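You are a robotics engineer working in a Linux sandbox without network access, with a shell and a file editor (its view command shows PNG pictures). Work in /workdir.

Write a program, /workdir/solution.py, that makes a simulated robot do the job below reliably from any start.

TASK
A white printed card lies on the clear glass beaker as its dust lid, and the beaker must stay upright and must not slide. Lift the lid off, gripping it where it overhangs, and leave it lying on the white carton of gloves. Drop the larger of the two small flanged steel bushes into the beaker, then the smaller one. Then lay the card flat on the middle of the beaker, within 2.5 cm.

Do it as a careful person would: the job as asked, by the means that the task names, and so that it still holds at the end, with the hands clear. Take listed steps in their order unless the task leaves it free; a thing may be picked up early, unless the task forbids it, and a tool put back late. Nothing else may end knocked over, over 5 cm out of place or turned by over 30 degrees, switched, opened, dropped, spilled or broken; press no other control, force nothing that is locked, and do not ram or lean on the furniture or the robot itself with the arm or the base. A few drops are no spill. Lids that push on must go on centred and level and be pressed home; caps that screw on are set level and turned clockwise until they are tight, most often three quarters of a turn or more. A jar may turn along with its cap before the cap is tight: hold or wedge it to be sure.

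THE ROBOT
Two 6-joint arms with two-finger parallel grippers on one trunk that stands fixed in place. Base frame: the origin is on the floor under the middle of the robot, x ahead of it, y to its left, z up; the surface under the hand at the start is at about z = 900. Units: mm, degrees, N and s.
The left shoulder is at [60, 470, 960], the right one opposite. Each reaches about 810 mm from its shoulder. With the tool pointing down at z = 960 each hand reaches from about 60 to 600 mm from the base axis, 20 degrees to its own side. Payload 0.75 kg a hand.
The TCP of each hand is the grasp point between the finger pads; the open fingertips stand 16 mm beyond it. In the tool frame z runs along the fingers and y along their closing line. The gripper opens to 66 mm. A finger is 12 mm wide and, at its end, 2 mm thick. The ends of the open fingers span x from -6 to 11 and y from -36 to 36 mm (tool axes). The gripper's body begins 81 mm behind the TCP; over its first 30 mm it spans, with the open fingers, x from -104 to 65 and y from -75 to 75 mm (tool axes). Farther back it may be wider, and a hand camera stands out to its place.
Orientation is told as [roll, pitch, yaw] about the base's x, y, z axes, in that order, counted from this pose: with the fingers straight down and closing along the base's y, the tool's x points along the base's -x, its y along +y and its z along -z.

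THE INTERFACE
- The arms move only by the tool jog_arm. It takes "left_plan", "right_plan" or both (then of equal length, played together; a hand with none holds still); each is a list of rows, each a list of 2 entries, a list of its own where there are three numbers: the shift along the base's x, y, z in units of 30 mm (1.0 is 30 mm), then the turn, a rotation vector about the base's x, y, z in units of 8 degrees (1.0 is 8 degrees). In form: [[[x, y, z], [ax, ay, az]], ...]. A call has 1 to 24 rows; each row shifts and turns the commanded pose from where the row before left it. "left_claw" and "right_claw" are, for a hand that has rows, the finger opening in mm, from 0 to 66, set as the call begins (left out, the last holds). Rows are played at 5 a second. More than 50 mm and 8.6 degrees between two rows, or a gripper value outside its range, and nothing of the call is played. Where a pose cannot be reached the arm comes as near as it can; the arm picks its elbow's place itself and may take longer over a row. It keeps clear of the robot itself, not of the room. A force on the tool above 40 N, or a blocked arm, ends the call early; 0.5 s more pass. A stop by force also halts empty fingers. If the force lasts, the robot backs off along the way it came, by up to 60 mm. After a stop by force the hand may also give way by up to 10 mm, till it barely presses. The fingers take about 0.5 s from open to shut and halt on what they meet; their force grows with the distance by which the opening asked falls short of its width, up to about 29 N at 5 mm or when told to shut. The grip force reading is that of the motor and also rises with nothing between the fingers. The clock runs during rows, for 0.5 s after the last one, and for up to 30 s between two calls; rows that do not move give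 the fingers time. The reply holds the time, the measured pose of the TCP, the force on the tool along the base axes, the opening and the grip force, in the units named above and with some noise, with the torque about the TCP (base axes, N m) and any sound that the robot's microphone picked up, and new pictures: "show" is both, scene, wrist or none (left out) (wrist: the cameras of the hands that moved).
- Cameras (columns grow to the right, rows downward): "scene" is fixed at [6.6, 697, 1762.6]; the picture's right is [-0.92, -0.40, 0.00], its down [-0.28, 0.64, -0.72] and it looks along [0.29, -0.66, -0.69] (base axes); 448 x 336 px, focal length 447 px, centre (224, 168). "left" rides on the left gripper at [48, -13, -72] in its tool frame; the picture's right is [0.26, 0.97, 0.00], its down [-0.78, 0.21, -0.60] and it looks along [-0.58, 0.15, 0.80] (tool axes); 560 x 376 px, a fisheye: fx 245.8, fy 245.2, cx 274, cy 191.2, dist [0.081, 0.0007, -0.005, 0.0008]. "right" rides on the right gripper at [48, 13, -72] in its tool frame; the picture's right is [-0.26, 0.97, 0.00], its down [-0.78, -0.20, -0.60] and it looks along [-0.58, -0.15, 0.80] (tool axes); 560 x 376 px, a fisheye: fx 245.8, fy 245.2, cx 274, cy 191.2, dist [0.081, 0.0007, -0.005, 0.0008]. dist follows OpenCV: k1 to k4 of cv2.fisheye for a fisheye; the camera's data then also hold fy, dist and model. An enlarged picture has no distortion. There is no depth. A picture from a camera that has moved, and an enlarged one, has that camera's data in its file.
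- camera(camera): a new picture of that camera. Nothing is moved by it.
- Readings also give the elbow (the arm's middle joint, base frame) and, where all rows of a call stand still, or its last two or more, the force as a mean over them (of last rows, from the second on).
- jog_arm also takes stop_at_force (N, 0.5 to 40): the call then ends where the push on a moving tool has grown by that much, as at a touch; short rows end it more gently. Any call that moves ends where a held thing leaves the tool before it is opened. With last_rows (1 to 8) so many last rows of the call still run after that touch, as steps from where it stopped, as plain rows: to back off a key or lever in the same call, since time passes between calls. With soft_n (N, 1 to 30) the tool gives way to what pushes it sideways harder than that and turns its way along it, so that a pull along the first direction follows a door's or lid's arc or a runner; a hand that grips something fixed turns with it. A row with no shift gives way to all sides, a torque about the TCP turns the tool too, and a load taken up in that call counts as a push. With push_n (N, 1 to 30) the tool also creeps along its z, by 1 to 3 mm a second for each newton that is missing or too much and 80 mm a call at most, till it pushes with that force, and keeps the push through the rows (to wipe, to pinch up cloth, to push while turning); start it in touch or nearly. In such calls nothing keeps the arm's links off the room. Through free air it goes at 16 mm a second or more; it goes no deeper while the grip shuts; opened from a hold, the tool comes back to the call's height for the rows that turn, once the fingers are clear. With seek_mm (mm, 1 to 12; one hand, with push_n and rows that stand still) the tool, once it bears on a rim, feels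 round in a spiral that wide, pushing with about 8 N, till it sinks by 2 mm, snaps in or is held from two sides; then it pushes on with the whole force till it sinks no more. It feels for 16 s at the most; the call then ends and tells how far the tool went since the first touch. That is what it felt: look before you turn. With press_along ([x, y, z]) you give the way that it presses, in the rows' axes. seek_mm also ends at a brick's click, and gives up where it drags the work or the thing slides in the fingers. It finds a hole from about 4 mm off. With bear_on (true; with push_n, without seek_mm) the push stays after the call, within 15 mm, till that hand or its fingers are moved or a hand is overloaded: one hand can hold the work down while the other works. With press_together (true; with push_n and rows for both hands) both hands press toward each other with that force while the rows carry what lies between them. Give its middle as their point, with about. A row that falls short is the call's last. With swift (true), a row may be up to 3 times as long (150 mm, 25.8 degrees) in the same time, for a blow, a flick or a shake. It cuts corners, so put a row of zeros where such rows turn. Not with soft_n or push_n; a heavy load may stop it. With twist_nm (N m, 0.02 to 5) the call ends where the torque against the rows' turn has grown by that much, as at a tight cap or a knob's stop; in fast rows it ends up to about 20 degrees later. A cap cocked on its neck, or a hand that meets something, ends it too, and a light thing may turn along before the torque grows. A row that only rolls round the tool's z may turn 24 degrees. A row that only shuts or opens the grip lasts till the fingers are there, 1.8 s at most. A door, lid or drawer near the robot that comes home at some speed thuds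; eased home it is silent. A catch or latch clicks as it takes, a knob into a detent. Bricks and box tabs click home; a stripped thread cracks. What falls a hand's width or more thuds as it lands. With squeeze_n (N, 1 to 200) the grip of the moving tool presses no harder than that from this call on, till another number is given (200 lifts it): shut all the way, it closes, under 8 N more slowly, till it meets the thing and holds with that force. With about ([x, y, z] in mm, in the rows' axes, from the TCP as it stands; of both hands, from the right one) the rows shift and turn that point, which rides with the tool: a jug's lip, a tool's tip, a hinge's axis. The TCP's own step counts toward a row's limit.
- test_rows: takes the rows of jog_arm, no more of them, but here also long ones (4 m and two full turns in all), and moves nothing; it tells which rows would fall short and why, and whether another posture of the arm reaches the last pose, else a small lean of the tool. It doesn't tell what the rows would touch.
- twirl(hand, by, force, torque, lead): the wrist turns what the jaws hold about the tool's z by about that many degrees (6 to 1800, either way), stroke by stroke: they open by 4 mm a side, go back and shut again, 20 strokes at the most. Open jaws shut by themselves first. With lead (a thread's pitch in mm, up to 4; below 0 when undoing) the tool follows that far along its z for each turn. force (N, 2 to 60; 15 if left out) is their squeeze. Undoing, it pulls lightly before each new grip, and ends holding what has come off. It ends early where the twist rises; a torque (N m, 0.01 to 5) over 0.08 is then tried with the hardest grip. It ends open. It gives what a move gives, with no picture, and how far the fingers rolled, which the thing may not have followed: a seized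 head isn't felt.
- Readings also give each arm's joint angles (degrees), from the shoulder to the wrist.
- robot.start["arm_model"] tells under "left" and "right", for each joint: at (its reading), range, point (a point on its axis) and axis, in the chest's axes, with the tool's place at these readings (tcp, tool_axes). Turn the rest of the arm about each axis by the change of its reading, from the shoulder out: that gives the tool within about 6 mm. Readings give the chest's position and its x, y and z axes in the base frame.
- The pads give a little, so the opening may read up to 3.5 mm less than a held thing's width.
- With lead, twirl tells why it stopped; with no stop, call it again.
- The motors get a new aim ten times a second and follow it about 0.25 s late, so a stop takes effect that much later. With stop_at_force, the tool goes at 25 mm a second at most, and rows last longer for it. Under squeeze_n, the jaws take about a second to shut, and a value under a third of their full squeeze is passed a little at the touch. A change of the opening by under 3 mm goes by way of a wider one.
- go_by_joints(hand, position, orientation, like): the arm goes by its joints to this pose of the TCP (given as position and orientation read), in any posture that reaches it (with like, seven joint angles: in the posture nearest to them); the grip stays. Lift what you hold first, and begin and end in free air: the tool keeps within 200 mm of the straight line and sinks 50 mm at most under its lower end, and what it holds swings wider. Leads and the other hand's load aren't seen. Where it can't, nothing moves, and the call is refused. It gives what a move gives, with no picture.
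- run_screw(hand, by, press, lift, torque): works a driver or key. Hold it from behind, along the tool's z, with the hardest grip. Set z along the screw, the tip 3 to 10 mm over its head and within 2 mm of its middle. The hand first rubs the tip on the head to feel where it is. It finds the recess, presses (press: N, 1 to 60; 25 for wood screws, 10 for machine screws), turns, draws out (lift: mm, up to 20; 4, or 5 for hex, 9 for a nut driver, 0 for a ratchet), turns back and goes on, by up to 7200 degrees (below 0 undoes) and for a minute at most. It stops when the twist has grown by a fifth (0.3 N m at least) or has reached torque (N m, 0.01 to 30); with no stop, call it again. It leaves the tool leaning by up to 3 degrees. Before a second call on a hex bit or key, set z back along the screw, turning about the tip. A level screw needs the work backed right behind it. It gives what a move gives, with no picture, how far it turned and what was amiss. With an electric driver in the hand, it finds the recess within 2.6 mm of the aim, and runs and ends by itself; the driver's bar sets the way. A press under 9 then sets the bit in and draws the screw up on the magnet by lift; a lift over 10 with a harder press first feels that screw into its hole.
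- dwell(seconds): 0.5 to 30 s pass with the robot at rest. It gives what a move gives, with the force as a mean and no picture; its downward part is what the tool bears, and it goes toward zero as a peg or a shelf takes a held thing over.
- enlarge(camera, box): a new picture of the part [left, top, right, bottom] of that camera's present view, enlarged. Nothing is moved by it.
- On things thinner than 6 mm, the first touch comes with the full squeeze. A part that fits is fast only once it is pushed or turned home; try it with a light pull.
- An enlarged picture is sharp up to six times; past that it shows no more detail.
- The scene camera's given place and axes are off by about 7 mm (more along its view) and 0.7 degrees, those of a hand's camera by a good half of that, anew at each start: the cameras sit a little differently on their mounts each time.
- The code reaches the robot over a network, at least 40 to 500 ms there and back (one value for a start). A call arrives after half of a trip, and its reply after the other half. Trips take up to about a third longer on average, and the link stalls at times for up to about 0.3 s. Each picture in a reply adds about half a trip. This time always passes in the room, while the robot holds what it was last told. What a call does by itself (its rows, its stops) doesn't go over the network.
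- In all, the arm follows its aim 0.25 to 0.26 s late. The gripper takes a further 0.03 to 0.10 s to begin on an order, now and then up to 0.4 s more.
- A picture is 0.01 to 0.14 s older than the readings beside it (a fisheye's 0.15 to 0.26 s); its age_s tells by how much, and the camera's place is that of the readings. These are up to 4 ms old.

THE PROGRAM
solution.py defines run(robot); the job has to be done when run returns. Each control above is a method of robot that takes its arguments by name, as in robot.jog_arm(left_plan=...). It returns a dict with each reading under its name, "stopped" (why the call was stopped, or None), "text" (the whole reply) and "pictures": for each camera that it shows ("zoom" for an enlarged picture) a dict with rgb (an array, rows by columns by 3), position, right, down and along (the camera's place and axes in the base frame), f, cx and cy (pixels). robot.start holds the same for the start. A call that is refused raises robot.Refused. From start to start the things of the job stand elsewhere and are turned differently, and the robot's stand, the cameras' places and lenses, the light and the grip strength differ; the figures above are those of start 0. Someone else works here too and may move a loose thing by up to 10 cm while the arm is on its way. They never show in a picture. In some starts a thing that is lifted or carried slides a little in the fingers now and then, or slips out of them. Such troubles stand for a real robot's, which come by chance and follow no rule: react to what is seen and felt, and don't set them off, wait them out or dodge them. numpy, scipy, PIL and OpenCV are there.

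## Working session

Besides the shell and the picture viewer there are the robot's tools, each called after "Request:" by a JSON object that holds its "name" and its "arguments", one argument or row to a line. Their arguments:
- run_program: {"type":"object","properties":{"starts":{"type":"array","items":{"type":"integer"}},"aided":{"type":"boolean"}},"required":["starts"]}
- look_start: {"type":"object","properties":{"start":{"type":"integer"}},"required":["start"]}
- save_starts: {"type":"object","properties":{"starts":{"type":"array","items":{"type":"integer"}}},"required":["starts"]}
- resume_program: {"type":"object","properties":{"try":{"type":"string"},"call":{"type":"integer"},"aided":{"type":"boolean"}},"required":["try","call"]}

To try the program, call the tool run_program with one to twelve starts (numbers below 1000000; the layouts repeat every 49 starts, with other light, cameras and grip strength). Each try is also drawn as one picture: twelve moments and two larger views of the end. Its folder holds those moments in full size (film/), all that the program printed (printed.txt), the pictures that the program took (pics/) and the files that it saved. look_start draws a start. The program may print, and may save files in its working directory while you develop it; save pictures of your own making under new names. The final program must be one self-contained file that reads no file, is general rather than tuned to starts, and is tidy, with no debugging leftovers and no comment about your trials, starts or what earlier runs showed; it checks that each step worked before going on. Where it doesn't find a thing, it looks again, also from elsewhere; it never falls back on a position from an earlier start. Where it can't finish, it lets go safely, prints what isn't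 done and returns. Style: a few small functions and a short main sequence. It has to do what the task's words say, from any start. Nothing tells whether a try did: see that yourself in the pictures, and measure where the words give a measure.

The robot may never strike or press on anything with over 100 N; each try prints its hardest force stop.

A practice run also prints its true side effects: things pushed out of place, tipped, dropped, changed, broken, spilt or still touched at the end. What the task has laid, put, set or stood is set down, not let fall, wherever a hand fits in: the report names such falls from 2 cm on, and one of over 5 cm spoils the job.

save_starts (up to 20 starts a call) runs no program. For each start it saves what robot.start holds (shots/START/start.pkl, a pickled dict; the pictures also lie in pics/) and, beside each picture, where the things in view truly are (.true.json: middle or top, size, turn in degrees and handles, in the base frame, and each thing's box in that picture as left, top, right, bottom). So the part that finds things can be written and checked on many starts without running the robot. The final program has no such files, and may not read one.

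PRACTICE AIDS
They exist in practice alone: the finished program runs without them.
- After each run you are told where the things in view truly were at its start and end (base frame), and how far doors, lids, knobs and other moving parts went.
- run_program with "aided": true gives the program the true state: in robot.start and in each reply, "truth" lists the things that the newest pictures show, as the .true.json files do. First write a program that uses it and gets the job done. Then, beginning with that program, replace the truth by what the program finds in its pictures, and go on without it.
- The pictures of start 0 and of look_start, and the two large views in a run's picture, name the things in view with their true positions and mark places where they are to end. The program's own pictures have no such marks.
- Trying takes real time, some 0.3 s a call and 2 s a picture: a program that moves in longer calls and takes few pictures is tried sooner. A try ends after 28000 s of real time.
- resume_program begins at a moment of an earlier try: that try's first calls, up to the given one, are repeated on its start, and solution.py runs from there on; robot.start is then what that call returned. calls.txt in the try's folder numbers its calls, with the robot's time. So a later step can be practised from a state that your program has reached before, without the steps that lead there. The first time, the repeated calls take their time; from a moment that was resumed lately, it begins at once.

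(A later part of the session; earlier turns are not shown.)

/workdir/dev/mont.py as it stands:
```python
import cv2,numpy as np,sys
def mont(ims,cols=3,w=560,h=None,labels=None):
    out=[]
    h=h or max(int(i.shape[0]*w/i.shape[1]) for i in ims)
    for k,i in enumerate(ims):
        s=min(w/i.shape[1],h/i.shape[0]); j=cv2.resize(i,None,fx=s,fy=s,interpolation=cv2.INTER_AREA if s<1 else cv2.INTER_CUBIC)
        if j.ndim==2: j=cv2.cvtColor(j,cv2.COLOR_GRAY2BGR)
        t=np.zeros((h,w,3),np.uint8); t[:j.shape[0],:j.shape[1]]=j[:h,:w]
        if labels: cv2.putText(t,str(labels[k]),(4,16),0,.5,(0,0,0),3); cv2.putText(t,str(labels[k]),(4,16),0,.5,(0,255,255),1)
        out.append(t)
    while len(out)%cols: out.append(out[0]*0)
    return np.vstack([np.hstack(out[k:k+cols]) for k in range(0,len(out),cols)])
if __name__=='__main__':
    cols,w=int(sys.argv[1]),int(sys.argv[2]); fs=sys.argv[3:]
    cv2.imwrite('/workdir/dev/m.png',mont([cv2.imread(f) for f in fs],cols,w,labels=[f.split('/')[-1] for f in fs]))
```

```bash
cd /workdir && cat src/a_core.py src/b_see.py
```

```text
"""Take the card off the beaker, drop both bushes in, and lay the card back.

Lengths are in mm and angles in degrees; a pose is a 4 x 4 matrix in the base frame.
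"""
from dataclasses import dataclass, replace
from functools import cache, partial
from itertools import cycle, product

import cv2
import numpy as np
from numpy.linalg import inv, norm
from scipy import ndimage, signal
from scipy.optimize import least_squares
from scipy.spatial.transform import Rotation

BENCH = 900      # height of the bench top
TRAVEL = 1020    # above this height the hand clears all that stands on the bench
BACK = 690       # tall equipment may stand beyond this x
MARGIN = 8       # room that the hand leaves round what it must not touch
EMPTY = 0.5      # shut fingers that read less than this hold nothing
X, Y, Z = range(3)


class Trouble(Exception):
    """A step did not work."""


# ---------------------------------------------------------------- geometry

def sin(angle):
    return np.sin(np.radians(angle))


def cos(angle):
    return np.cos(np.radians(angle))


def atan(y, x):
    return np.degrees(np.arctan2(y, x))


def shift(x=0, y=0, z=0):
    pose = np.eye(4)
    pose[:3, 3] = x, y, z
    return pose


def turn(axis, angle):
    i, j = (axis + 1) % 3, (axis + 2) % 3
    pose = np.eye(4)
    pose[i, i] = pose[j, j] = cos(angle)
    pose[j, i] = sin(angle)
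    pose[i, j] = -pose[j, i]
    return pose


def aim(heading, pitch, roll=0):
    """Axes whose z points along a compass heading and dips by pitch."""
    return turn(Z, heading) @ turn(Y, 90 + pitch) @ turn(Z, roll)


def apply(pose, points):
    return points @ pose[:3, :3].T + pose[:3, 3]


def lattice(*axes):
    return np.stack(np.meshgrid(*axes, indexing="ij"), axis=-1).squeeze().astype(float)


def block(*spans, step=18):
    """Points that fill a box, given as (low, high) along each axis."""
    return lattice(*(np.linspace(a, b, int(np.ceil((b - a) / step)) + 1) for a, b in spans)).reshape(-1, 3)


@dataclass(eq=False)
class Thing:
    """An upright box or cylinder; its pose is that of the middle of its top."""
    name: str
    length: float
    width: float
    height: float
    sure: float          # the score at which it counts as seen
    rings: tuple = ()    # of a round thing: (width, depth below the top) of the circles that show on it
    marks: tuple = None  # of a printed thing: (points, normals) of the print's edges, once learnt
    pose: np.ndarray = None

    @property
    def middle(self):
        return self.pose[:3, 3]

    @property
    def grain(self):
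        """The step in which it is sought."""
        return max(self.width / (70 if self.rings or self.marks else 35), 0.5)

    @property
    def turns(self):
        """The turns in which it looks different."""
        return [0] if self.rings else range(-180, 180, 2) if self.marks else range(-90, 90, 2)

    def points(self, rim=0, step=18):
        """Points that fill the thing's box, widened by rim."""
        a, b = self.length / 2 + rim, self.width / 2 + rim
        return apply(self.pose, block((-a, a), (-b, b), (-self.height, 0), step=step))

    def outline(self):
        """Points on the edge of the top and their outward normals, in the thing's own frame."""
        angles = np.arange(0, 360, 7.5) if self.rings else np.repeat([0, 90, 180, 270], 12)
        normals = np.column_stack([cos(angles), sin(angles), 0 * angles])
        along = 0 if self.rings else np.tile(np.linspace(-0.88, 0.88, 12), 4)[:, None]
        return (normals + along * apply(turn(Z, 90), normals)) * [self.length / 2, self.width / 2, 0], normals

    def beside(self, points):
        """How far the points lie outside the outline, seen from above."""
        local = abs(apply(inv(self.pose), points)[..., :2])
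        if self.rings:
            return norm(local, axis=-1) - self.width / 2
        out = local - [self.length / 2, self.width / 2]
        return norm(np.maximum(out, 0), axis=-1) + np.minimum(out.max(axis=-1), 0)


# ---------------------------------------------------------------- arms

HOME = np.array([0, -7, 66, 0, 100, 0])
LIMITS = np.array([[-100, -55, 30, -163, 14, -163],  # with a straighter elbow, friction reads as a large force
                   [100, 77, 142, 163, 118, 163]])
CRANK = np.array([0, 11.3, -11.3, 0, 0, 0])  # the upper arm is cranked by this angle
TIP = shift(3.5, 0, 17)                      # the fingertips in the tool frame
FINGER = np.array([[-80, -24, 24, 6, 29], [-60, -28, 28, 6, 29], [-40, -24, 24, 5, 26],
                   [0, -8, 13, 1.5, 9], [17, -1, 9, 0, 2]])  # z, span of x, span of y
BODY = np.vstack([block((-42, 39), (-80, 80), (-114, -76)), block((-44, 44), (-48, 48), (-230, -130)),
                  block((-118, -40), (-29, 29), (-147, -79)), block((40, 71), (-29, 29), (-94, -66))])


@cache
def hand_points(jaws):
    """The shape of the hand at this opening, in the tool frame."""
    z = np.linspace(-80, 17, 13)
    x0, x1, y0, y1 = (np.interp(z, FINGER[:, 0], column) for column in FINGER.T[1:])
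    fingers = [np.column_stack([x, side * (y + jaws / 2), z])
               for x, y, side in product((x0, (x0 + x1) / 2, x1), (y0, y1), (1, -1))]
    return np.vstack([BODY, *fingers])


def strain(joints):
    """A cost that grows near the joints' limits and is infinite beyond them."""
    room = np.minimum(joints - LIMITS[0], LIMITS[1] - joints)
    return np.sum(np.maximum(18 - room, 0) ** 2) / 30 if room.min() > 0 else np.inf


def rows_between(start, end):
    move = end[:3, 3] - start[:3, 3]
    spin = Rotation.from_matrix(end[:3, :3] @ start[:3, :3].T).as_rotvec(degrees=True)
    count = int(max(norm(move) / 45, norm(spin) / 8)) + 1
    return [[(move / count / 30).tolist(), (spin / count / 8).tolist()]] * count


class Arm:
    """One arm. Its joints and pose are the readings corrected by its calibration."""

    def __init__(self, robot, side):
        self.robot, self.side, self.reply = robot, side, robot.start
        model = robot.start["arm_model"][side]
        chain = np.vstack([np.array(model["point"])[[1, 3, 5]], model["tcp"]])
        self.shoulder = chain[0] + robot.start["chest position"]
        self.links = norm(np.diff(chain, axis=0), axis=1)
        self.way = np.sign(model["axis"][0][Z])
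        self.eye = shift(48, 13 * self.way, -72) @ turn(Y, -18) @ turn(X, 7.5 * self.way)  # looks between the fingers
        self.errors = np.zeros(12)  # of six joints, of the camera's place and of its axes
        self.command = self.lead(self.joints)
        self.put_back = None        # while it holds something: how to return that to its place
        self.lens = View(self, robot.start["pictures"][side])

    @property
    def reading(self):
        angles = np.delete(self.reply[f"{self.side}_joint angles"], 2)
        return angles * [self.way, 1, 1, self.way, 1, self.way] + CRANK

    @property
    def joints(self):
        return self.reading + self.errors[:6]

    @property
    def pose(self):
        return self.forward(self.joints)

    @property
    def opening(self):
        return self.reply[f"{self.side}_opening"]

    def forward(self, joints):
        pose = shift(*self.shoulder)
        for axis, angle, length in zip((Z, Y, Y, Z, Y, Z), joints, (0, *self.links[:2], 0, 0, self.links[2])):
            pose = pose @ turn(axis, angle) @ shift(z=length)
        return pose

    def inverse(self, pose):
        """The joint angles for a pose; out of reach, those of the stretched arm."""
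        upper, lower, hand = self.links
        wrist = pose[:3, 3] - hand * pose[:3, Z] - self.shoulder
        elbow = np.degrees(np.arccos(np.clip((wrist @ wrist - upper ** 2 - lower ** 2) / (2 * upper * lower), -1, 1)))
        shoulder = atan(norm(wrist[:2]), wrist[Z]) - atan(lower * sin(elbow), upper + lower * cos(elbow))
        waist = atan(wrist[Y], wrist[X])
        rest = turn(Y, -shoulder - elbow) @ turn(Z, -waist) @ pose
        return np.array([waist, shoulder, elbow, atan(rest[Y, Z], rest[X, Z]),
                         atan(norm(rest[:2, Z]), rest[Z, Z]), atan(rest[Z, Y], -rest[Z, X])])

    def effort(self, poses):
        """The cost of going through these poses; infinite where the arm cannot."""
        path = np.array([self.inverse(pose) for pose in poses])
        return max(map(strain, path)) if abs(np.diff(path, axis=0)).max() < 60 else np.inf

    def lead(self, joints, lean=0):
        """The command that brings the soft joints to these angles against sag and friction."""
        out = self.links[:2] @ sin([joints[1], joints[1] + joints[2]])
        sag = np.array([0, out / 340, 0.45, 0, 0, 0])
        friction = np.array([0.15, 0.8 + out / 1550, 0.45, 0.18, 0.2, 0.25])
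        return self.forward(joints - self.errors[:6] - sag + lean * friction)

    def halt(self, why):
        self.command = self.lead(self.joints)
        raise Trouble(f"the {self.side} arm {why}")

    def play(self, rows, jaws=None):
        claw = {} if jaws is None else {f"{self.side}_claw": jaws}
        for first in range(0, len(rows), 24):
            self.reply = self.robot.jog_arm(**{f"{self.side}_plan": rows[first:first + 24]}, **claw)
            if self.reply["stopped"]:
                self.halt(self.reply["stopped"])

    def grip(self, jaws):
        self.put_back = None
        self.play([[[0, 0, 0], [0, 0, 0]]] * 2, jaws)

    def grasp(self, thing, thickness, put_back):
        self.grip(0)
        if not EMPTY < self.opening < thickness + 2:
            raise Trouble(f"the {self.side} hand has missed the {thing.name}")
        self.put_back = put_back

    def let_go(self):
        """Put back what is held, and draw the hand out from among the things."""
        if self.put_back and self.opening > EMPTY:
            self.put_back()
        elif apply(self.pose, hand_points(0))[:, Z].min() < TRAVEL:
            self.grip(min(self.opening + 20, 66))
            self.glide(self.pose @ shift(z=-40), 8, 20)
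            self.glide(raised(self.pose), 15, 20)
        self.put_back = None

    def follow(self, path, jaws=None):
        """Play a path of joint angles, and learn from where the hand comes to rest."""
        lean, commands = 0, [self.command]
        for last, joints in zip([self.joints, *path], path):
            lean = np.clip(lean + (joints - last) / 0.08, -1, 1)
            commands.append(self.lead(joints, lean))
        commands += [commands[-1], commands[-1], self.lead(path[-1])]
        self.play([row for pair in zip(commands, commands[1:]) for row in rows_between(*pair)], jaws)
        miss = norm((self.pose - self.forward(path[-1]))[:3, 3])
        if miss > 25:
            self.halt(f"is {miss:.0f} mm off its path")
        self.command = self.lead(path[-1] + 0.6 * (self.joints - path[-1]))
        return miss

    def glide(self, goal, step=8, within=1.8):
        """Move in a straight line, by step at each row, and settle at the goal."""
        for _ in range(4):
            start = self.pose
            move = goal[:3, 3] - start[:3, 3]
            shares = np.linspace(0, 1, int(norm(move) / step) + 3)[1:]
            miss = self.follow([self.inverse(start + share * (goal - start)) for share in shares])
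            if miss < within:
                return
        if miss > within + 4:
            raise Trouble(f"the {self.side} hand stays {miss:.0f} mm short of its aim")

    def swing(self, goal, jaws=None, load=()):
        """Go through free air to these joint angles, drawing the arm in as far as needed."""
        points = np.vstack([hand_points(66), *load])
        start = self.joints
        time = np.linspace(0, 180, int(norm((goal - start) * [2, 2, 1.5, 1, 1, 1]) / 7) + 4)[:, None]
        for tuck in np.linspace(0, 1, 8):
            path = start + (goal - start) * (1 - cos(time)) / 2
            path[:, 1:3] += tuck * sin(time) * (HOME - path)[:, 1:3]
            swept = np.array([apply(self.forward(joints), points) for joints in path])
            low, far = swept[..., Z].min(axis=1), swept[..., X].max(axis=1)
            if low.min() > min(TRAVEL, low[0], low[-1]) - 4 and far.max() < max(BACK, far[0], far[-1]) + 4:
                break
        self.follow(path[1:], jaws)

    def viewpoints(self, target, distance):
        """(cost, joint angles) for looking at a point, the steepest and nearest views first."""
        found = []
        for far, pitch, heading, roll in product((1, 1.25, 1.5, 2), (90, 75, 60, 45, 32), range(0, 360, 20),
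                                                 range(-120, 121, 60)):
            pose = shift(*target) @ aim(heading, pitch, roll) @ shift(z=-far * distance) @ inv(self.eye)
            joints = self.inverse(pose)
            cost = strain(joints) + (90 - pitch) / 2 + 50 * (far - 1) + norm(joints - self.joints) / 30
            if cost < np.inf and self.links[:2] @ sin(np.cumsum(joints[1:3])) > 150:
                if apply(pose, hand_points(66))[:, Z].min() > TRAVEL:
                    found.append((cost, joints))
        return sorted(found, key=lambda pair: pair[0])

    def photo(self, points=None):
        """A picture from the hand: all that it sees, or enlarged on these points."""
        if points is None:
            return View(self, self.robot.camera(camera=self.side)["pictures"][self.side])
        self.lens.reading = self.reading
        size = np.array(self.lens.rgb.shape[1::-1])
        pixels = np.clip(self.lens.project(points), 16, size - 16)
        box = np.r_[pixels.min(axis=0) - 12, pixels.max(axis=0) + 12].astype(int).tolist()
        return View(self, self.robot.enlarge(camera=self.side, box=box)["pictures"]["zoom"])


# ---------------------------------------------------------------- seeing

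TONES = np.array([[0.4, 0, 0.6], [-1.5, -1.5, 3]])  # lightness and blueness from red, green and blue


class View:
    """A picture from a hand, placed in the room by that arm's calibration."""

    def __init__(self, arm, picture):
        self.arm, self.reading, self.jaws = arm, arm.reading, round(arm.opening)
        self.data, self.rgb = picture, picture["rgb"]
        given = np.eye(4)
        given[:3] = np.column_stack([picture[key] for key in ("right", "down", "along", "position")])
        self.mount = inv(arm.forward(self.reading)) @ given

    def camera(self, errors=None):
        errors = self.arm.errors if errors is None else errors
        askew = shift(*errors[6:9]) @ turn(X, errors[9]) @ turn(Y, errors[10]) @ turn(Z, errors[11])
        return self.arm.forward(self.reading + errors[:6]) @ self.mount @ askew

    def project(self, points):
        local, data = apply(inv(self.camera()), points), self.data
        off_axis = norm(local[..., :2], axis=-1, keepdims=True) + 1e-9
        angle = np.minimum(np.arctan2(off_axis, local[..., 2:]), 1.5)
        spread = angle * np.polyval([*data["dist"][::-1], 1], angle ** 2) if "dist" in data else np.tan(angle)
        focal = data["f"], data.get("fy", data["f"])
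        return local[..., :2] / off_axis * spread * focal + [data["cx"], data["cy"]]

    def sample(self, image, points):
        """The values of an image of this view at a 2-d array of points; NaN outside the picture."""
        pixels = (self.project(points) - 0.5).astype(np.float32)
        return cv2.remap(image.astype(np.float32), pixels, None, cv2.INTER_LINEAR, borderValue=[np.nan] * 3)

    def colours(self, points):
        return self.sample(cv2.GaussianBlur(self.rgb + 30.0, (0, 0), 0.7), points)

    def shows(self, points):
        """Which of a 2-d array of points are in the picture and not behind a finger."""
        eye = self.camera()[:3, 3]
        fingers = apply(self.arm.forward(self.reading + self.arm.errors[:6]), hand_points(self.jaws)[len(BODY):])
        aside = norm(np.cross((points - eye)[..., None, :], fingers - eye), axis=-1).min(axis=-1)
        return (aside > 10 * norm(points - eye, axis=-1)) & np.isfinite(self.colours(points)[..., 0])

    def bare(self):
        """Which pixels have the hue of the beige bench top."""
        red, green, blue = np.log(cv2.GaussianBlur(self.rgb + 1.0, (0, 0), 1.2)).transpose(2, 0, 1)
        hue = np.stack([red - green, blue - green], axis=-1)
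        beige = (abs(hue - [0.04, -0.17]) < 0.12).all(axis=-1) & (green > np.log(80))
        if not beige.any():
            return beige
        return (abs(hue - np.median(hue[beige], axis=0)) < 0.06).all(axis=-1) & (green > np.median(green[beige]) - 0.5)


def grid(reach, step):
    return lattice(*(step * np.arange(-cells, cells + 1) for cells in np.rint(np.broadcast_to(reach, 2) / step)), 0)


def edge_field(view, points, signed):
    """The edges that show on a grid of points, as complex numbers of size 0 to 1.

    Signed, they point from light to dark; otherwise their angle is doubled, and a change of hue counts too.
    """
    tones = ndimage.gaussian_filter(np.log(view.colours(points)) @ TONES.T, (1, 1, 0))
    slope = np.nan_to_num(np.tensordot([1, 1j], np.gradient(tones, axis=(0, 1)), 1))
    if signed:
        return -slope[..., 0] / np.hypot(abs(slope[..., 0]), 0.025)
    return np.sum(slope ** 2, axis=-1) / (np.sum(abs(slope) ** 2, axis=-1) + 0.02 ** 2)


def fitness(view, thing, reach, step):
    """How well the thing's edges show, from 0 to 1, for each of its turns and each shift on a grid."""
    patterns = [(depth, replace(thing, length=width, width=width).outline()) for width, depth in thing.rings]
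    patterns = patterns or [(0, thing.marks or thing.outline())]
    pad, total = int(np.hypot(thing.length, thing.width) / 2 / step) + 2, 0
    padded = grid((np.rint(np.divide(reach, step)) + pad) * step, step)
    for depth, pattern in patterns:
        field = edge_field(view, apply(thing.pose @ shift(z=-depth), padded), not thing.rings).astype(np.complex64)
        scores = []
        for yaw in thing.turns:
            points, normals = apply(turn(Z, yaw), np.array(pattern))
            stencil = np.zeros((2 * pad + 1, 2 * pad + 1), np.complex64)
            np.add.at(stencil, tuple(np.rint(points[:, :2].T / step).astype(int) + pad),
                      (normals @ [1, 1j, 0]) ** (2 if thing.rings else 1) / len(points))
            scores.append(signal.correlate(field, stencil, "valid", "fft").real)
        total += np.array(scores) / len(patterns)
    return total


def match(view, thing, reach):
    """(score, pose): where the thing is best seen within reach of its present pose."""
    scores = fitness(view, thing, reach, thing.grain)
    k, i, j = np.unravel_index(scores.argmax(), scores.shape)
    return float(scores.max()), thing.pose @ shift(*grid(reach, thing.grain)[i, j]) @ turn(Z, thing.turns[k])


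def learn(view, thing, sure):
    """Note the print on the thing's top, which tells it from other white things better than its outline does."""
    points = grid((thing.length / 2 - 3, thing.width / 2 - 3), thing.grain / 2)
    field = edge_field(view, apply(thing.pose, points), True)
    inked = abs(field) > 0.7
    thing.marks = points[inked], np.column_stack([field.real[inked], field.imag[inked], 0 * inked[inked]])
    thing.sure = sure


def candidates(views, thing, top):
    """Poses at this height where the views together suggest the thing amid bare bench, the likeliest first."""
    anywhere, reach, step = replace(thing, pose=shift(430, 0, top), marks=None), (260, 540), max(thing.width / 26, 1)
    points, votes = apply(anywhere.pose, grid(reach, step)), 0
    for view in views:
        amid = ndimage.uniform_filter(np.nan_to_num(view.sample(view.bare(), points)), int(2.5 * thing.length / step))
        votes += np.minimum(amid, 0.5) * ndimage.maximum_filter(fitness(view, anywhere, reach, step).max(axis=0), 9) ** 6
    votes = ndimage.gaussian_filter(votes, 3)
    for _ in range(4):
        point = points[np.unravel_index(votes.argmax(), votes.shape)]
        votes[norm(points - point, axis=-1) < thing.width + 10] = 0
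        yield shift(*point)


def edges(view, thing):
    """(view, outline points, normals, rays to the edge that is seen near each)."""
    points, normals = thing.outline()
    across = np.arange(-6, 6.01, 0.1)
    probes = apply(thing.pose, points[:, None] + across[:, None] * normals[:, None])
    drop = np.nan_to_num(-ndimage.gaussian_filter1d(view.colours(probes) @ TONES[0], 5, order=1))
    seen = probes[np.arange(len(points)), drop.argmax(axis=1)]
    clear = drop.max(axis=1) > 0.8
    return view, points[clear], normals[clear], apply(inv(view.camera()), seen[clear])


def misfit(sighting, pose, errors=None):
    """How far the seen edges lie outside the outline of a thing at this pose."""
    view, points, normals, rays = sighting
    camera = inv(pose) @ view.camera(errors)
    rays = rays @ camera[:3, :3].T
    hits = camera[:3, 3] - rays * camera[Z, 3] / rays[:, 2:]
    return np.sum((hits - points) * normals, axis=1)


def nudged(pose, change):
    return pose @ shift(*change[:2]) @ turn(Z, change[2])


def adjust(arms, card, sightings):
    """Fit the card's pose and the arms' errors to all the sightings, shedding outliers step by step."""
    usual = np.array([100] * 3 + [1, 1, 1, 2.5, 1.5, 3.5, 4, 4, 4, 0.4, 0.4, 0.4] * len(arms))

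    def costs(x, scale):
        errors, pose = dict(zip(arms, x[3:].reshape(-1, 12))), nudged(card.pose, x)
        misfits = np.concatenate([misfit(seen, pose, errors[seen[0].arm]) for seen in sightings])
        return np.r_[scale * np.arcsinh(misfits / scale), x / usual]

    best = np.concatenate([np.zeros(3), *(arm.errors for arm in arms)])
    for scale in (20, 2, 0.5):
        best = least_squares(costs, best, args=(scale,), ftol=1e-3, max_nfev=20).x
    best = np.clip(best, -4.5 * usual, 4.5 * usual)
    card.pose = nudged(card.pose, best)
    for arm, errors in zip(arms, best[3:].reshape(-1, 12)):
        arm.errors = errors


def agreement(sighting, pose):
    """The share of the outline that was seen where this pose has it."""
    return np.sum(abs(misfit(sighting, pose)) < 1.2) / 48


def varied(viewpoints, count):
    """Good viewpoints, each as unlike the earlier ones as can be."""
    costs, postures = (np.array([pair[k] for pair in viewpoints]) for k in (0, 1))
    novelty = np.full(len(costs), 1000.0)
    for _ in range(min(count, len(costs))):
        joints = postures[np.argmax(novelty - 1.5 * costs)]
        novelty = np.minimum(novelty, norm((postures - joints) * [2, 2, 2, 1, 2, 1], axis=1))
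        yield joints


def calibrate(arms, card, count=7):
    """Look at the card in many postures, and work out how each arm's readings err."""
    sightings = []
    for arm in arms:
        own = []
        for joints in varied(arm.viewpoints(card.middle, 290), 2 * count):
            arm.swing(joints, 66)
            view = arm.photo(card.points(rim=25 if len(own) > 2 else 55))
            score, pose = match(view, card, 80)
            if score > 0.7:
                own.append(edges(view, replace(card, pose=pose)))
                adjust(arms, card, sightings + own)
            if sum(agreement(seen, card.pose) > 0.6 for seen in own) == count:
                break
        else:
            raise Trouble(f"the {arm.side} camera has too few good views of the card")
        sightings += own
        arm.swing(HOME)
```

```bash
cd /workdir && cat src/c_world.py src/d_plan.py
```

```text
# ---------------------------------------------------------------- the things on the bench

CELL = 5
PLAN = lattice(np.arange(0, 800, CELL), np.arange(-750, 750, CELL), BENCH)


def map_clutter(views, known):
    """How high unknown things may stand on each cell of the plan: wherever bare bench shows, the air is free."""
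    heights = np.full(PLAN.shape[:2], 60)
    for view in views:
        bare = view.bare()
        for height in range(0, 60, 10):
            free = view.sample(bare, PLAN + [0, 0, height]) > 0.9
            heights[free] = np.minimum(heights[free], height)
    heights[:np.argmax(np.mean(heights == 0, axis=1) > 0.4)] = 0  # in front of the bench
    for thing in known:
        heights[thing.beside(PLAN) < 15] = 0
    return ndimage.grey_dilation(ndimage.grey_opening(heights, 3), 7)


class World:
    """The arms, the things of the job, and the clutter round them."""

    def __init__(self, robot):
        self.arms = [Arm(robot, "right"), Arm(robot, "left")]
        self.card = Thing("card", 127, 76, 2, 0.7)
        self.beaker = Thing("beaker", 71, 71, 95, 0.3, ((71, 0), (67, 92)))
        self.carton = Thing("carton", 211, 117, 66, 0.82)
        self.bushes = [Thing("large bush", 25, 25, 22, 0.66, ((25, 0), (5.8, 0))),
                       Thing("small bush", 18, 18, 20, 0.66, ((17.6, 0), (3.8, 0)))]
        self.views, self.clutter = [], None
        self.before_drop = []              # views of the beaker from before a bush was lowered into it
        self.asides = cycle((0, 12, -12))  # how far each survey is turned aside

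    def nearest(self, thing):
        return min(self.arms, key=lambda arm: norm(arm.shoulder - thing.middle))

    def park(self, but=None):
        for arm in self.arms:
            if arm is not but and abs(arm.joints - HOME).max() > 10:
                arm.swing(HOME, 66)

    def clear(self, pose, jaws, wanted=None, margin=MARGIN):
        """Whether the hand at this pose keeps its distance from everything but the wanted thing."""
        points = apply(pose, hand_points(jaws))
        cells = (points - PLAN[0, 0])[:, :2].T / CELL
        if (points[:, Z] < BENCH + 3 + ndimage.map_coordinates(self.clutter, cells, order=0, mode="nearest")).any():
            return False
        for thing in (self.beaker, self.carton, *self.bushes):
            if thing is not wanted and thing.pose is not None:
                aside = thing.beside(points) if thing is self.beaker else np.maximum(thing.beside(points), 0)
                if np.hypot(aside, np.maximum(points[:, Z] - thing.middle[Z], 0)).min() < margin:
                    return False
        return True


# ---------------------------------------------------------------- planning

CARD_JAWS = 30   # the opening with which the fingers go round the card's edge
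NO_WAY = np.inf, None


def cheapest(options):
    return min(options, key=lambda option: option[0], default=NO_WAY)


def raised(pose, *load):
    """The pose lifted straight up until the hand and its load may travel."""
    lowest = apply(pose, np.vstack([hand_points(66), *load]))[:, Z].min()
    return shift(z=max(TRAVEL - lowest, 0) + 10) @ pose


def card_grips(card):
    """(cost, frame): points near the card's ends to pinch, x being the way that the fingers point."""
    for end, skew, inset in product((0, 180), range(-90, 91, 15), (17, 11)):
        spot = shift(inset - card.length / 2, (inset - card.width / 2) * sin(skew), -card.height / 2)
        yield (skew / 30) ** 2 + 3 * (17 - inset), turn(Z, end) @ spot @ turn(Z, skew)


def scoop(world, arm, card, support, grip, roll):
    """(cost, poses) to come beside the card, get round its edge, tip it up on its far side and lift it.

    The hand is too bulky to come in level, so it dips as little as it can. Backwards, the poses lay the card down.
    """
    pinch, sheet = card.pose @ grip, card.points(step=5)
    if norm(pinch[:3, 3] - arm.shoulder) > arm.links.sum() + 15:
        return NO_WAY
    span = apply(inv(pinch), sheet[support.beside(sheet) < 2])[:, X].max(initial=0)
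    hold = aim(0, 0, roll) @ inv(TIP)
    load = apply(inv(pinch @ hold), card.points())
    best = NO_WAY
    for pitch in range(8, 33, 4):
        if pitch >= best[0]:
            break
        under = pinch @ shift(z=-CARD_JAWS / 2) @ turn(Y, pitch) @ shift(z=CARD_JAWS / 2) @ hold
        beside = shift(*-50 * pinch[:3, X]) @ under
        held = pinch @ shift(span, 0, 2) @ turn(Y, pitch) @ shift(-span) @ hold
        if pitch + arm.effort([beside, under, held]) >= best[0]:
            continue
        poses = [raised(beside), beside, under, held, raised(held, load)]
        cost = pitch + arm.effort(poses)
        if cost < best[0] and all(world.clear(pose, CARD_JAWS) for pose in (under, beside, held)):
            best = cost, poses
    return best


def places(card, grip, support):
    """(cost, pose) for laying the card on the beaker, or on the carton with the gripped part standing out."""
    top = support.pose @ shift(z=card.height)
    if support.rings:
        return [(6 * abs(sin(yaw)), top @ turn(Z, yaw)) for yaw in range(0, 360, 15)]
    found = []
    for side, along, slant in product(range(0, 360, 90), np.linspace(-1, 1, 9), range(-45, 46, 15)):
        out, wide = abs(turn(Z, side)[:2, :2]) @ [support.length / 2, support.width / 2]
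        pose = (top @ turn(Z, side) @ shift(out + 17, along * wide)
                @ turn(Z, slant - atan(grip[Y, 3], grip[X, 3])) @ shift(*-grip[:2, 3]))
        if support.beside(pose[:3, 3]) < -22:
            found.append((norm((pose - top)[:3, 3]) / 4, pose))
    return found


def plan_card(world, source, target):
    """(arm, poses that pick the card up, poses that would pick it up from the target, its pose there)."""
    card, picks, best = world.card, [], NO_WAY
    for arm, (cost, grip), roll in product(world.arms, card_grips(card), (90, -90)):
        effort, pick = scoop(world, arm, card, source, grip, roll)
        picks.append((cost + effort + 2 * (roll * arm.way < 0), arm, grip, roll, pick))
    for cost, arm, grip, roll, pick in sorted(picks, key=lambda option: option[0]):
        for extra, pose in sorted(places(card, grip, target), key=lambda option: option[0]) if pick else []:
            if cost + extra + 8 >= best[0]:
                break
            effort, lay = scoop(world, arm, replace(card, pose=pose), target, grip, roll)
            best = cheapest([best, (cost + extra + effort, (arm, pick, lay, pose))])
    if best[1] is None:
        raise Trouble(f"neither arm can take the card from the {source.name} to the {target.name}")
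    return best[1]


def approach(world, arm, point, jaws, bush):
    """(cost, [pose above, pose]) that brings the pads to a point, as steeply as the arm and the room allow."""
    options = []
    for heading, pitch, roll in product(range(0, 360, 10), range(90, 19, -10), (0, 180)):
        pose = shift(*point) @ aim(heading, pitch, roll) @ shift(-2.5, 0, -3)
        poses = [shift(z=max(TRAVEL + 35 - point[Z], 30)) @ pose, pose]
        options.append((arm.effort(poses) + (90 - pitch) ** 2 / 100 + abs(arm.inverse(pose)[5]) / 60, poses))
    options = sorted((option for option in options if option[0] < np.inf), key=lambda option: option[0])
    return cheapest(next(((cost + extra, poses) for cost, poses in options
                          if world.clear(poses[1], jaws, bush, margin)), NO_WAY)
                    for extra, margin in ((0, 2 * MARGIN), (6, MARGIN)))


def plan_bush(world, bush):
    """(arm, poses that pick the bush up, poses that bring it into the beaker's mouth)."""
    options = []
    for arm in world.arms:
        cost, pick = approach(world, arm, [*bush.middle[:2], BENCH + 19], bush.width + 18, bush)
        drops = [(approach(world, arm, world.beaker.middle + [0, 0, over], bush.width + 6, bush), over)
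                 for over in (0, 15, 30)]
        extra, drop = cheapest((effort + over, poses) for (effort, poses), over in drops)
        options.append((cost + extra, (arm, pick, drop)))
    cost, plan = cheapest(options)
    if cost == np.inf:
        raise Trouble(f"neither arm can take the {bush.name} to the beaker")
    return plan
```

```bash
cd /workdir && cat src/e_main.py; cat dev/wrap.py dev/neg.py dev/lib.py dev/sum2.sh
```

```text
# ---------------------------------------------------------------- finding

def survey(world):
    """Photograph the whole bench with both hands, from new angles each time."""
    views, aside = [], next(world.asides)
    for arm in world.arms:
        world.park(but=arm)
        for waist, (shoulder, elbow, wrist) in product((20, 55), ((-25, 88, 112), (15, 50, 112), (15, 50, 88))):
            arm.swing(np.array([(waist + aside) * arm.way, shoulder, elbow, 0, wrist, 0]), 66)
            views.append(arm.photo())
    world.views = views


def inspect(world, thing):
    """Look for the thing near its pose, from two sides if need be. Gives the view that shows it, or None."""
    arm = world.nearest(thing)
    world.park(but=arm)
    for joints in varied(arm.viewpoints(thing.middle, 230 + 0.6 * thing.length), 2):
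        arm.swing(joints, 66)
        view = arm.photo(thing.points(rim=110))
        score, pose = match(view, thing, 110)
        if score > thing.sure:
            thing.pose = pose
            return view


def guesses(world, thing, foot):
    """Where to look: at the thing's last place, where the last survey suggests it, and where a new one does."""
    if thing.pose is not None:
        yield thing.pose
    elif world.views:
        yield from candidates(world.views, thing, foot + thing.height)
    survey(world)
    yield from candidates(world.views, thing, foot + thing.height)


def locate(world, thing, foot=BENCH):
    """Find a thing that stands at this height. Gives the view that shows it."""
    others = [other for other in (world.carton, *world.bushes) if other is not thing and other.pose is not None]
    for pose in guesses(world, thing, foot):
        guess = replace(thing, pose=pose)
        if all(other.beside(guess.middle) > 0 for other in others) and (view := inspect(world, guess)):
            thing.pose = guess.pose
            return view
    raise Trouble(f"the {thing.name} is nowhere to be seen")


def confirm(arm, thing):
    """Check from where the hand is that the thing has stayed in its place. Gives the small shift that is seen."""
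    view = arm.photo(thing.points(rim=30))
    score, pose = match(view, thing, 10)
    pattern, _ = thing.marks or thing.outline()
    if score < 0.85 * thing.sure * view.shows(apply(thing.pose, pattern[None])).mean():
        raise Trouble(f"the {thing.name} is no longer where it was")
    return shift(*(pose - thing.pose)[:3, 3])


def find_card(world):
    """What the card lies on."""
    card, beaker, carton = world.card, world.beaker, world.carton
    for support in sorted((beaker, carton), key=lambda thing: thing.beside(card.middle)):
        if support is carton:
            locate(world, carton)
        card.pose = support.pose @ shift(z=card.height)
        if inspect(world, card):
            if support is beaker and beaker.beside(card.middle) > 0:
                beaker.pose = card.pose @ shift(z=-card.height)
            return support
    raise Trouble("the card lies neither on the beaker nor on the carton")


def gained(world, before):
    """Whether the beaker holds something that it did not hold in this earlier view."""
    arm, beaker = before.arm, world.beaker
    world.park(but=arm)
    arm.swing(before.reading + arm.errors[:6])
    floor = apply(beaker.pose @ shift(z=15 - beaker.height), grid(33, 1))
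    after = arm.photo(beaker.points(rim=30))
    change = np.nan_to_num(np.log(after.colours(floor) / before.colours(floor)) @ TONES.T)
    change = norm(change - np.median(change, axis=(0, 1)), axis=-1) * before.shows(floor) * after.shows(floor)
    return ndimage.minimum_filter(change, 4).max() > 0.12


# ---------------------------------------------------------------- the job

def prepare(world):
    """Calibrate the arms on the card, and find everything."""
    card, beaker, carton = world.card, world.beaker, world.carton
    if not card.marks:
        card.pose, world.views = None, []
        for arm in world.arms:
            arm.errors = np.zeros(12)
        locate(world, card, BENCH + beaker.height)
        world.park()
        calibrate(world.arms, card)
        learn(locate(world, card, BENCH + beaker.height), card, sure=0.56)
        beaker.pose = card.pose @ shift(z=-card.height)
    for thing in (*world.bushes, carton):
        locate(world, thing)
    learn(locate(world, carton), carton, sure=0.25)
    world.clutter = map_clutter(world.views, [beaker, carton, *world.bushes])


def set_card_down(arm, poses, load):
    above, beside, under, held, lifted = poses
    arm.swing(arm.inverse(lifted), load=load)
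    arm.glide(shift(z=12) @ held)
    arm.glide(held, 4, 3)
    arm.grip(CARD_JAWS)
    arm.glide(under, 4, 3)
    arm.glide(beside, 8, 9)
    arm.glide(above, 15, 9)


def carry_card(world, source, target):
    card = world.card
    arm, pick, lay, pose = plan_card(world, source, target)
    above, beside, under, held, lifted = pick
    load = [apply(inv(under), card.points())]
    world.park(but=arm)
    arm.swing(arm.inverse(above), CARD_JAWS)
    confirm(arm, card)
    arm.glide(beside, 12)
    arm.glide(under)
    arm.glide(held, 4, 3)
    arm.grasp(card, card.height, partial(set_card_down, arm, pick, load))
    arm.glide(lifted, 10, 9)
    arm.swing(arm.inverse(lay[-1]), load=load)
    confirm(arm, target)
    set_card_down(arm, lay, load)
    card.pose = pose


def lay_card(world, target, inside):
    """See to it that the card lies on the target, with its middle at least this far inside the edge."""
    source = find_card(world)
    if source is not target:
        locate(world, target)
    if target.beside(world.card.middle) > -inside:
        carry_card(world, source, target)
        if find_card(world) is not target or target.beside(world.card.middle) > -inside:
            raise Trouble(f"the card does not lie squarely on the {target.name}")


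def let_bush_go(arm, poses, jaws):
    above, down = poses
    arm.swing(arm.inverse(above))
    arm.glide(down)
    arm.grip(jaws)
    arm.glide(above, 10, 9)


def carry_bush(world, bush):
    from_above = locate(world, world.beaker)
    locate(world, bush)
    arm, pick, drop = plan_bush(world, bush)
    world.park(but=arm)
    arm.swing(arm.inverse(pick[0]), bush.width + 18)
    arm.glide(shift(z=40) @ pick[1], 20)
    pick = confirm(arm, bush) @ pick
    arm.glide(pick[1])
    arm.grasp(bush, bush.width, partial(let_bush_go, arm, pick, bush.width + 18))
    arm.glide(pick[0], 20, 9)
    arm.swing(arm.inverse(drop[0]))
    drop = confirm(arm, world.beaker) @ drop
    world.before_drop = [arm.photo(world.beaker.points(rim=30)), from_above]
    let_bush_go(arm, drop, bush.width + 6)


def drop_bush(world, bush):
    """See to it that the bush is in the beaker."""
    if not any(gained(world, view) for view in world.before_drop):
        world.before_drop = []
        carry_bush(world, bush)
        if not any(gained(world, view) for view in world.before_drop):
            raise Trouble(f"the {bush.name} does not show in the beaker")
    bush.pose, world.before_drop = None, []


def persist(robot, world, step, *details):
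    """Try a step until it has worked, a few times at most."""
    for _ in range(4):
        try:
            for arm in world.arms:
                arm.let_go()
            step(world, *details)
            return True
        except (Trouble, robot.Refused) as trouble:
            print(f"Trouble: {trouble}")
    return False


def run(robot):
    world = World(robot)
    large, small = world.bushes
    steps = [("find the things", prepare),
             ("lay the card on the carton", lay_card, world.carton, 10),
             ("drop the large bush into the beaker", drop_bush, large),
             ("drop the small bush into the beaker", drop_bush, small),
             ("lay the card on the middle of the beaker", lay_card, world.beaker, 21)]
    while steps and persist(robot, world, *steps[0][1:]):
        steps.pop(0)
    persist(robot, world, World.park)
    print("Not done: " + "; ".join(step[0] for step in steps) if steps else "Done.")


# ======================= dev only
import pickle as _pk, time as _tm, traceback as _tb
np.set_printoptions(suppress=True, precision=1, linewidth=220)
_LOG, _S = [], {'truth': {}, 'time': 0, 'tag': ''}
_N = {'card': 'batch card', 'beaker': 'lab beaker', 'carton': 'box of nitrile gloves', 'large bush': 'large flanged bush', 'small bush': 'small flanged bush'}
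def note(*a):
    with open('notes.txt', 'a') as f: print('%6.1f %4d' % (_S['time'], _tm.time() - _S.setdefault('t0', _tm.time())), *a, file=f)
def tpose(name):
    t = _S['truth'].get(_N[name])
    return None if t is None else shift(*t['centre'][:2], t['foot_top_z'][1]) @ turn(Z, t['yaw'])
def _see(r):
    for t in r.get('truth') or []:
        if t['name'] in _N.values():
            o = _S['truth'].get(t['name']); _S['truth'][t['name']] = t; l = _S.setdefault('last', {}).get(t['name'])
            if l is None or norm(np.subtract(l['centre'], t['centre'])) > 1.5 or abs(l.get('tilt', 0) - t.get('tilt', 0)) > 2:
                _S['last'][t['name']] = t; note('        T', t['name'], t['centre'], t.get('yaw'), t.get('tilt'))
class _Spy:
    def __init__(s, robot): s.r = robot; s.start = robot.start; s.Refused = robot.Refused; s.n = 0; _see(robot.start)
    def __getattr__(s, k):
        def f(**kw):
            r = getattr(s.r, k)(**kw); s.n += 1; _S['n'] = s.n
            if 'time' in r: _S['time'] = r['time']
            if k == 'jog_arm':
                side = 'left' if 'left_plan' in kw else 'right'
                extra = {a: b for a, b in r.items() if not a.startswith(('left', 'right', 'chest', 'truth', 'text', 'pictures', 'time')) and b}
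                txt = [l for l in r['text'].split('\n') if l and not l.startswith(('left_', 'right_', 'chest', 'time', 'truth', 'left joints', 'right joints'))]
                note('    #%d' % s.n, side[0], len(kw[side + '_plan']), 'claw', kw.get(side + '_claw'), r[side + '_position'], 'F', r[side + '_wrist_force'], 'open', r[side + '_opening'], r[side + '_gripper_force'], extra or '', txt or '')
            _see(r); return r
        return f
_vi = View.__init__
def _view(s, arm, picture):
    _vi(s, arm, picture); s.n = _S.get('n', 0)
    _LOG.append(dict(n=s.n, tag=_S['tag'], side=arm.side, reading=s.reading, errors=arm.errors.copy(), opening=arm.opening, truth=dict(_S['truth']),
                     pic=dict(picture, rgb=cv2.imencode('.png', picture['rgb'])[1])))
View.__init__ = _view
def _fmt(v):
    if isinstance(v, np.ndarray) and v.shape == (4, 4): return '<%s %.1f>' % (v[:3, 3].round(1), atan(v[1, 0], v[0, 0]))
    if isinstance(v, Thing):
        t = tpose(v.name) if v.name in _N else None
        return v.name + ('' if v.pose is None else _fmt(v.pose) + ('' if t is None else ' ERR%s' % (v.pose - t)[:3, 3].round(1)))
    if isinstance(v, Arm): return v.side
    if isinstance(v, View): return 'view#%d' % v.n
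    if isinstance(v, float): return '%.2f' % v
    if isinstance(v, (tuple, list)): return '(' + ', '.join(map(_fmt, v[:9])) + ')'
    if isinstance(v, np.ndarray) and v.size > 16: return '[..]'
    return str(v)[:100] if isinstance(v, (int, str, bool, np.ndarray, np.generic, type(None))) else '.'
def _trace(name, tag=True):
    if name not in globals(): return
    f = globals()[name]
    def g(*a, **k):
        old = _S['tag']; t0 = _tm.process_time()
        if tag: _S['tag'] = name + ':' + ','.join(x.name for x in a if isinstance(x, Thing)); note('>', name, _fmt(a))
        try: r = f(*a, **k)
        except Trouble as e: note('!', name, 'TROUBLE', e); raise
        finally: _S['tag'] = old
        note('<', name, _fmt([x for x in a if isinstance(x, (Thing, Arm, View))]), '->', _fmt(r), 'cpu %.1f' % (_tm.process_time() - t0)); return r
    globals()[name] = g
_ai = Arm.__init__
def _arm(s, robot, side): _S.setdefault('arms', {})[side] = s; _ai(s, robot, side)
Arm.__init__ = _arm
_af = Arm.follow
def _follow(s, path, *a, **k):
    m = _af(s, path, *a, **k); note('      miss', (s.pose - s.forward(path[-1]))[:3, 3], 'q', s.joints.round(), 'dq', s.joints - path[-1]); return m
Arm.follow = _follow
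for _n in 'match adjust'.split(): _trace(_n, False)
for _n in 'calibrate survey locate inspect confirm gained find_card plan_card lay_card plan_bush drop_bush'.split(): _trace(_n)
_print = print
def print(*a, **k):
    _print(*a, **k)
    if not k: note('PRINT', *a)
_run = run
def run(robot):
    try: _run(_Spy(robot))
    except Exception: note(_tb.format_exc()); print(_tb.format_exc()[-600:])
    finally:
        cal = {k: a.errors for k, a in _S.get('arms', {}).items()}; note('cal', cal, 'cpu', _tm.process_time())
        _pk.dump(dict(start=robot.start, views=_LOG, cal=cal), open('log.pkl', 'wb'))

_g0 = gained
def gained(world, before):
    r = _g0(world, before); arm = before.arm; _S['tag'] = 'neg0'; v = arm.photo(world.beaker.points(rim=30))
    arm.swing(arm.joints + [6, -6, 0, 5, 0, 5]); note('NEG', _g0(world, v)); return r
import sys,pickle,time,glob,json,os; sys.path.insert(0,'/workdir/dev')
for f in sorted(glob.glob('/workdir/src/?_*.py')): exec(compile(open(f).read(),f,'exec'))
from tab import truth
from mont import mont
np.set_printoptions(suppress=True,precision=1,linewidth=220)
NAMES={'card':'batch card','beaker':'lab beaker','carton':'box of nitrile gloves','large bush':'large flanged bush','small bush':'small flanged bush'}
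class Fake:
    def __init__(s,start): s.start=start
def tp(t): return None if t is None else shift(*t['centre'][:2],t['foot_top_z'][1])@turn(Z,t['yaw'])
def true_world(i):
    T=truth(i); w=World(Fake(pickle.load(open(f'/workdir/shots/{i}/start.pkl','rb'))))
    for t in (w.card,w.carton,*w.bushes): t.pose=tp(T.get(NAMES[t.name]))
    if w.card.pose is not None: w.beaker.pose=w.card.pose@shift(z=-2)
    H=np.zeros(PLAN.shape[:2])
    for n,t in T.items():
        if n in NAMES.values() or 'size' not in t or t['foot_top_z'][1]<905: continue
        th=Thing(n,*t['size'],0,pose=tp(t)); m=th.beside(PLAN)<0; H[m]=np.maximum(H[m],min(60,t['foot_top_z'][1]-900+15))
    w.clutter=ndimage.grey_dilation(H,7); return w
def load(run):
    L=pickle.load(open(run+'/log.pkl','rb')); w=World(Fake(L['start'])); A={a.side:a for a in w.arms}; V=[]
    for a in w.arms: a.errors=L['cal'][a.side]
    for e in L['views']:
        a=A[e['side']]; a.reply={a.side+'_joint angles':np.insert((e['reading']-CRANK)*[a.way,1,1,a.way,1,a.way],2,0),a.side+'_opening':e['opening']}
        v=View(a,dict(e['pic'],rgb=cv2.imdecode(e['pic']['rgb'],1))); v.tag,v.n,v.e=e['tag'],e['n'],e; v.t={k:e['truth'].get(n) for k,n in NAMES.items()}; V.append(v)
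    return w,V
def save(ims,cols=4,w=400,labels=None,h=None): cv2.imwrite('/workdir/dev/m.png',mont([np.ascontiguousarray(np.nan_to_num(i).clip(0,255).astype(np.uint8)[...,::-1] if i.ndim==3 else np.nan_to_num(i).clip(0,255).astype(np.uint8)) for i in ims],cols,w,h,labels))
def pitch_of(P): return np.degrees(np.arcsin(-P[2,2]))
for d in "$@"; do echo -n "== ${d#runs/} "; awk '/< calibrate/{f=1} f' $d/notes.txt | grep -E "< match|< gained|PRINT|< confirm|< survey|GAIN" | sed -E 's/.*< match \(view#[0-9]+, ([a-z]{4}).*-> \(([0-9.-]+),.*/\1\2/; s/.*< confirm.*-> <\[ *([^]]*)\].*/C(\1)/; s/.*< gained.*-> ([A-Za-z]+).*/g\1/; s/.*PRINT//; s/.*< survey.*/SURVEY/; s/.*GAIN/G/; s/ +-?0\. *\)/)/; s/([a-z])0\./\1/' | tr '\n' ' ' | sed 's/  */ /g'; echo; done
```

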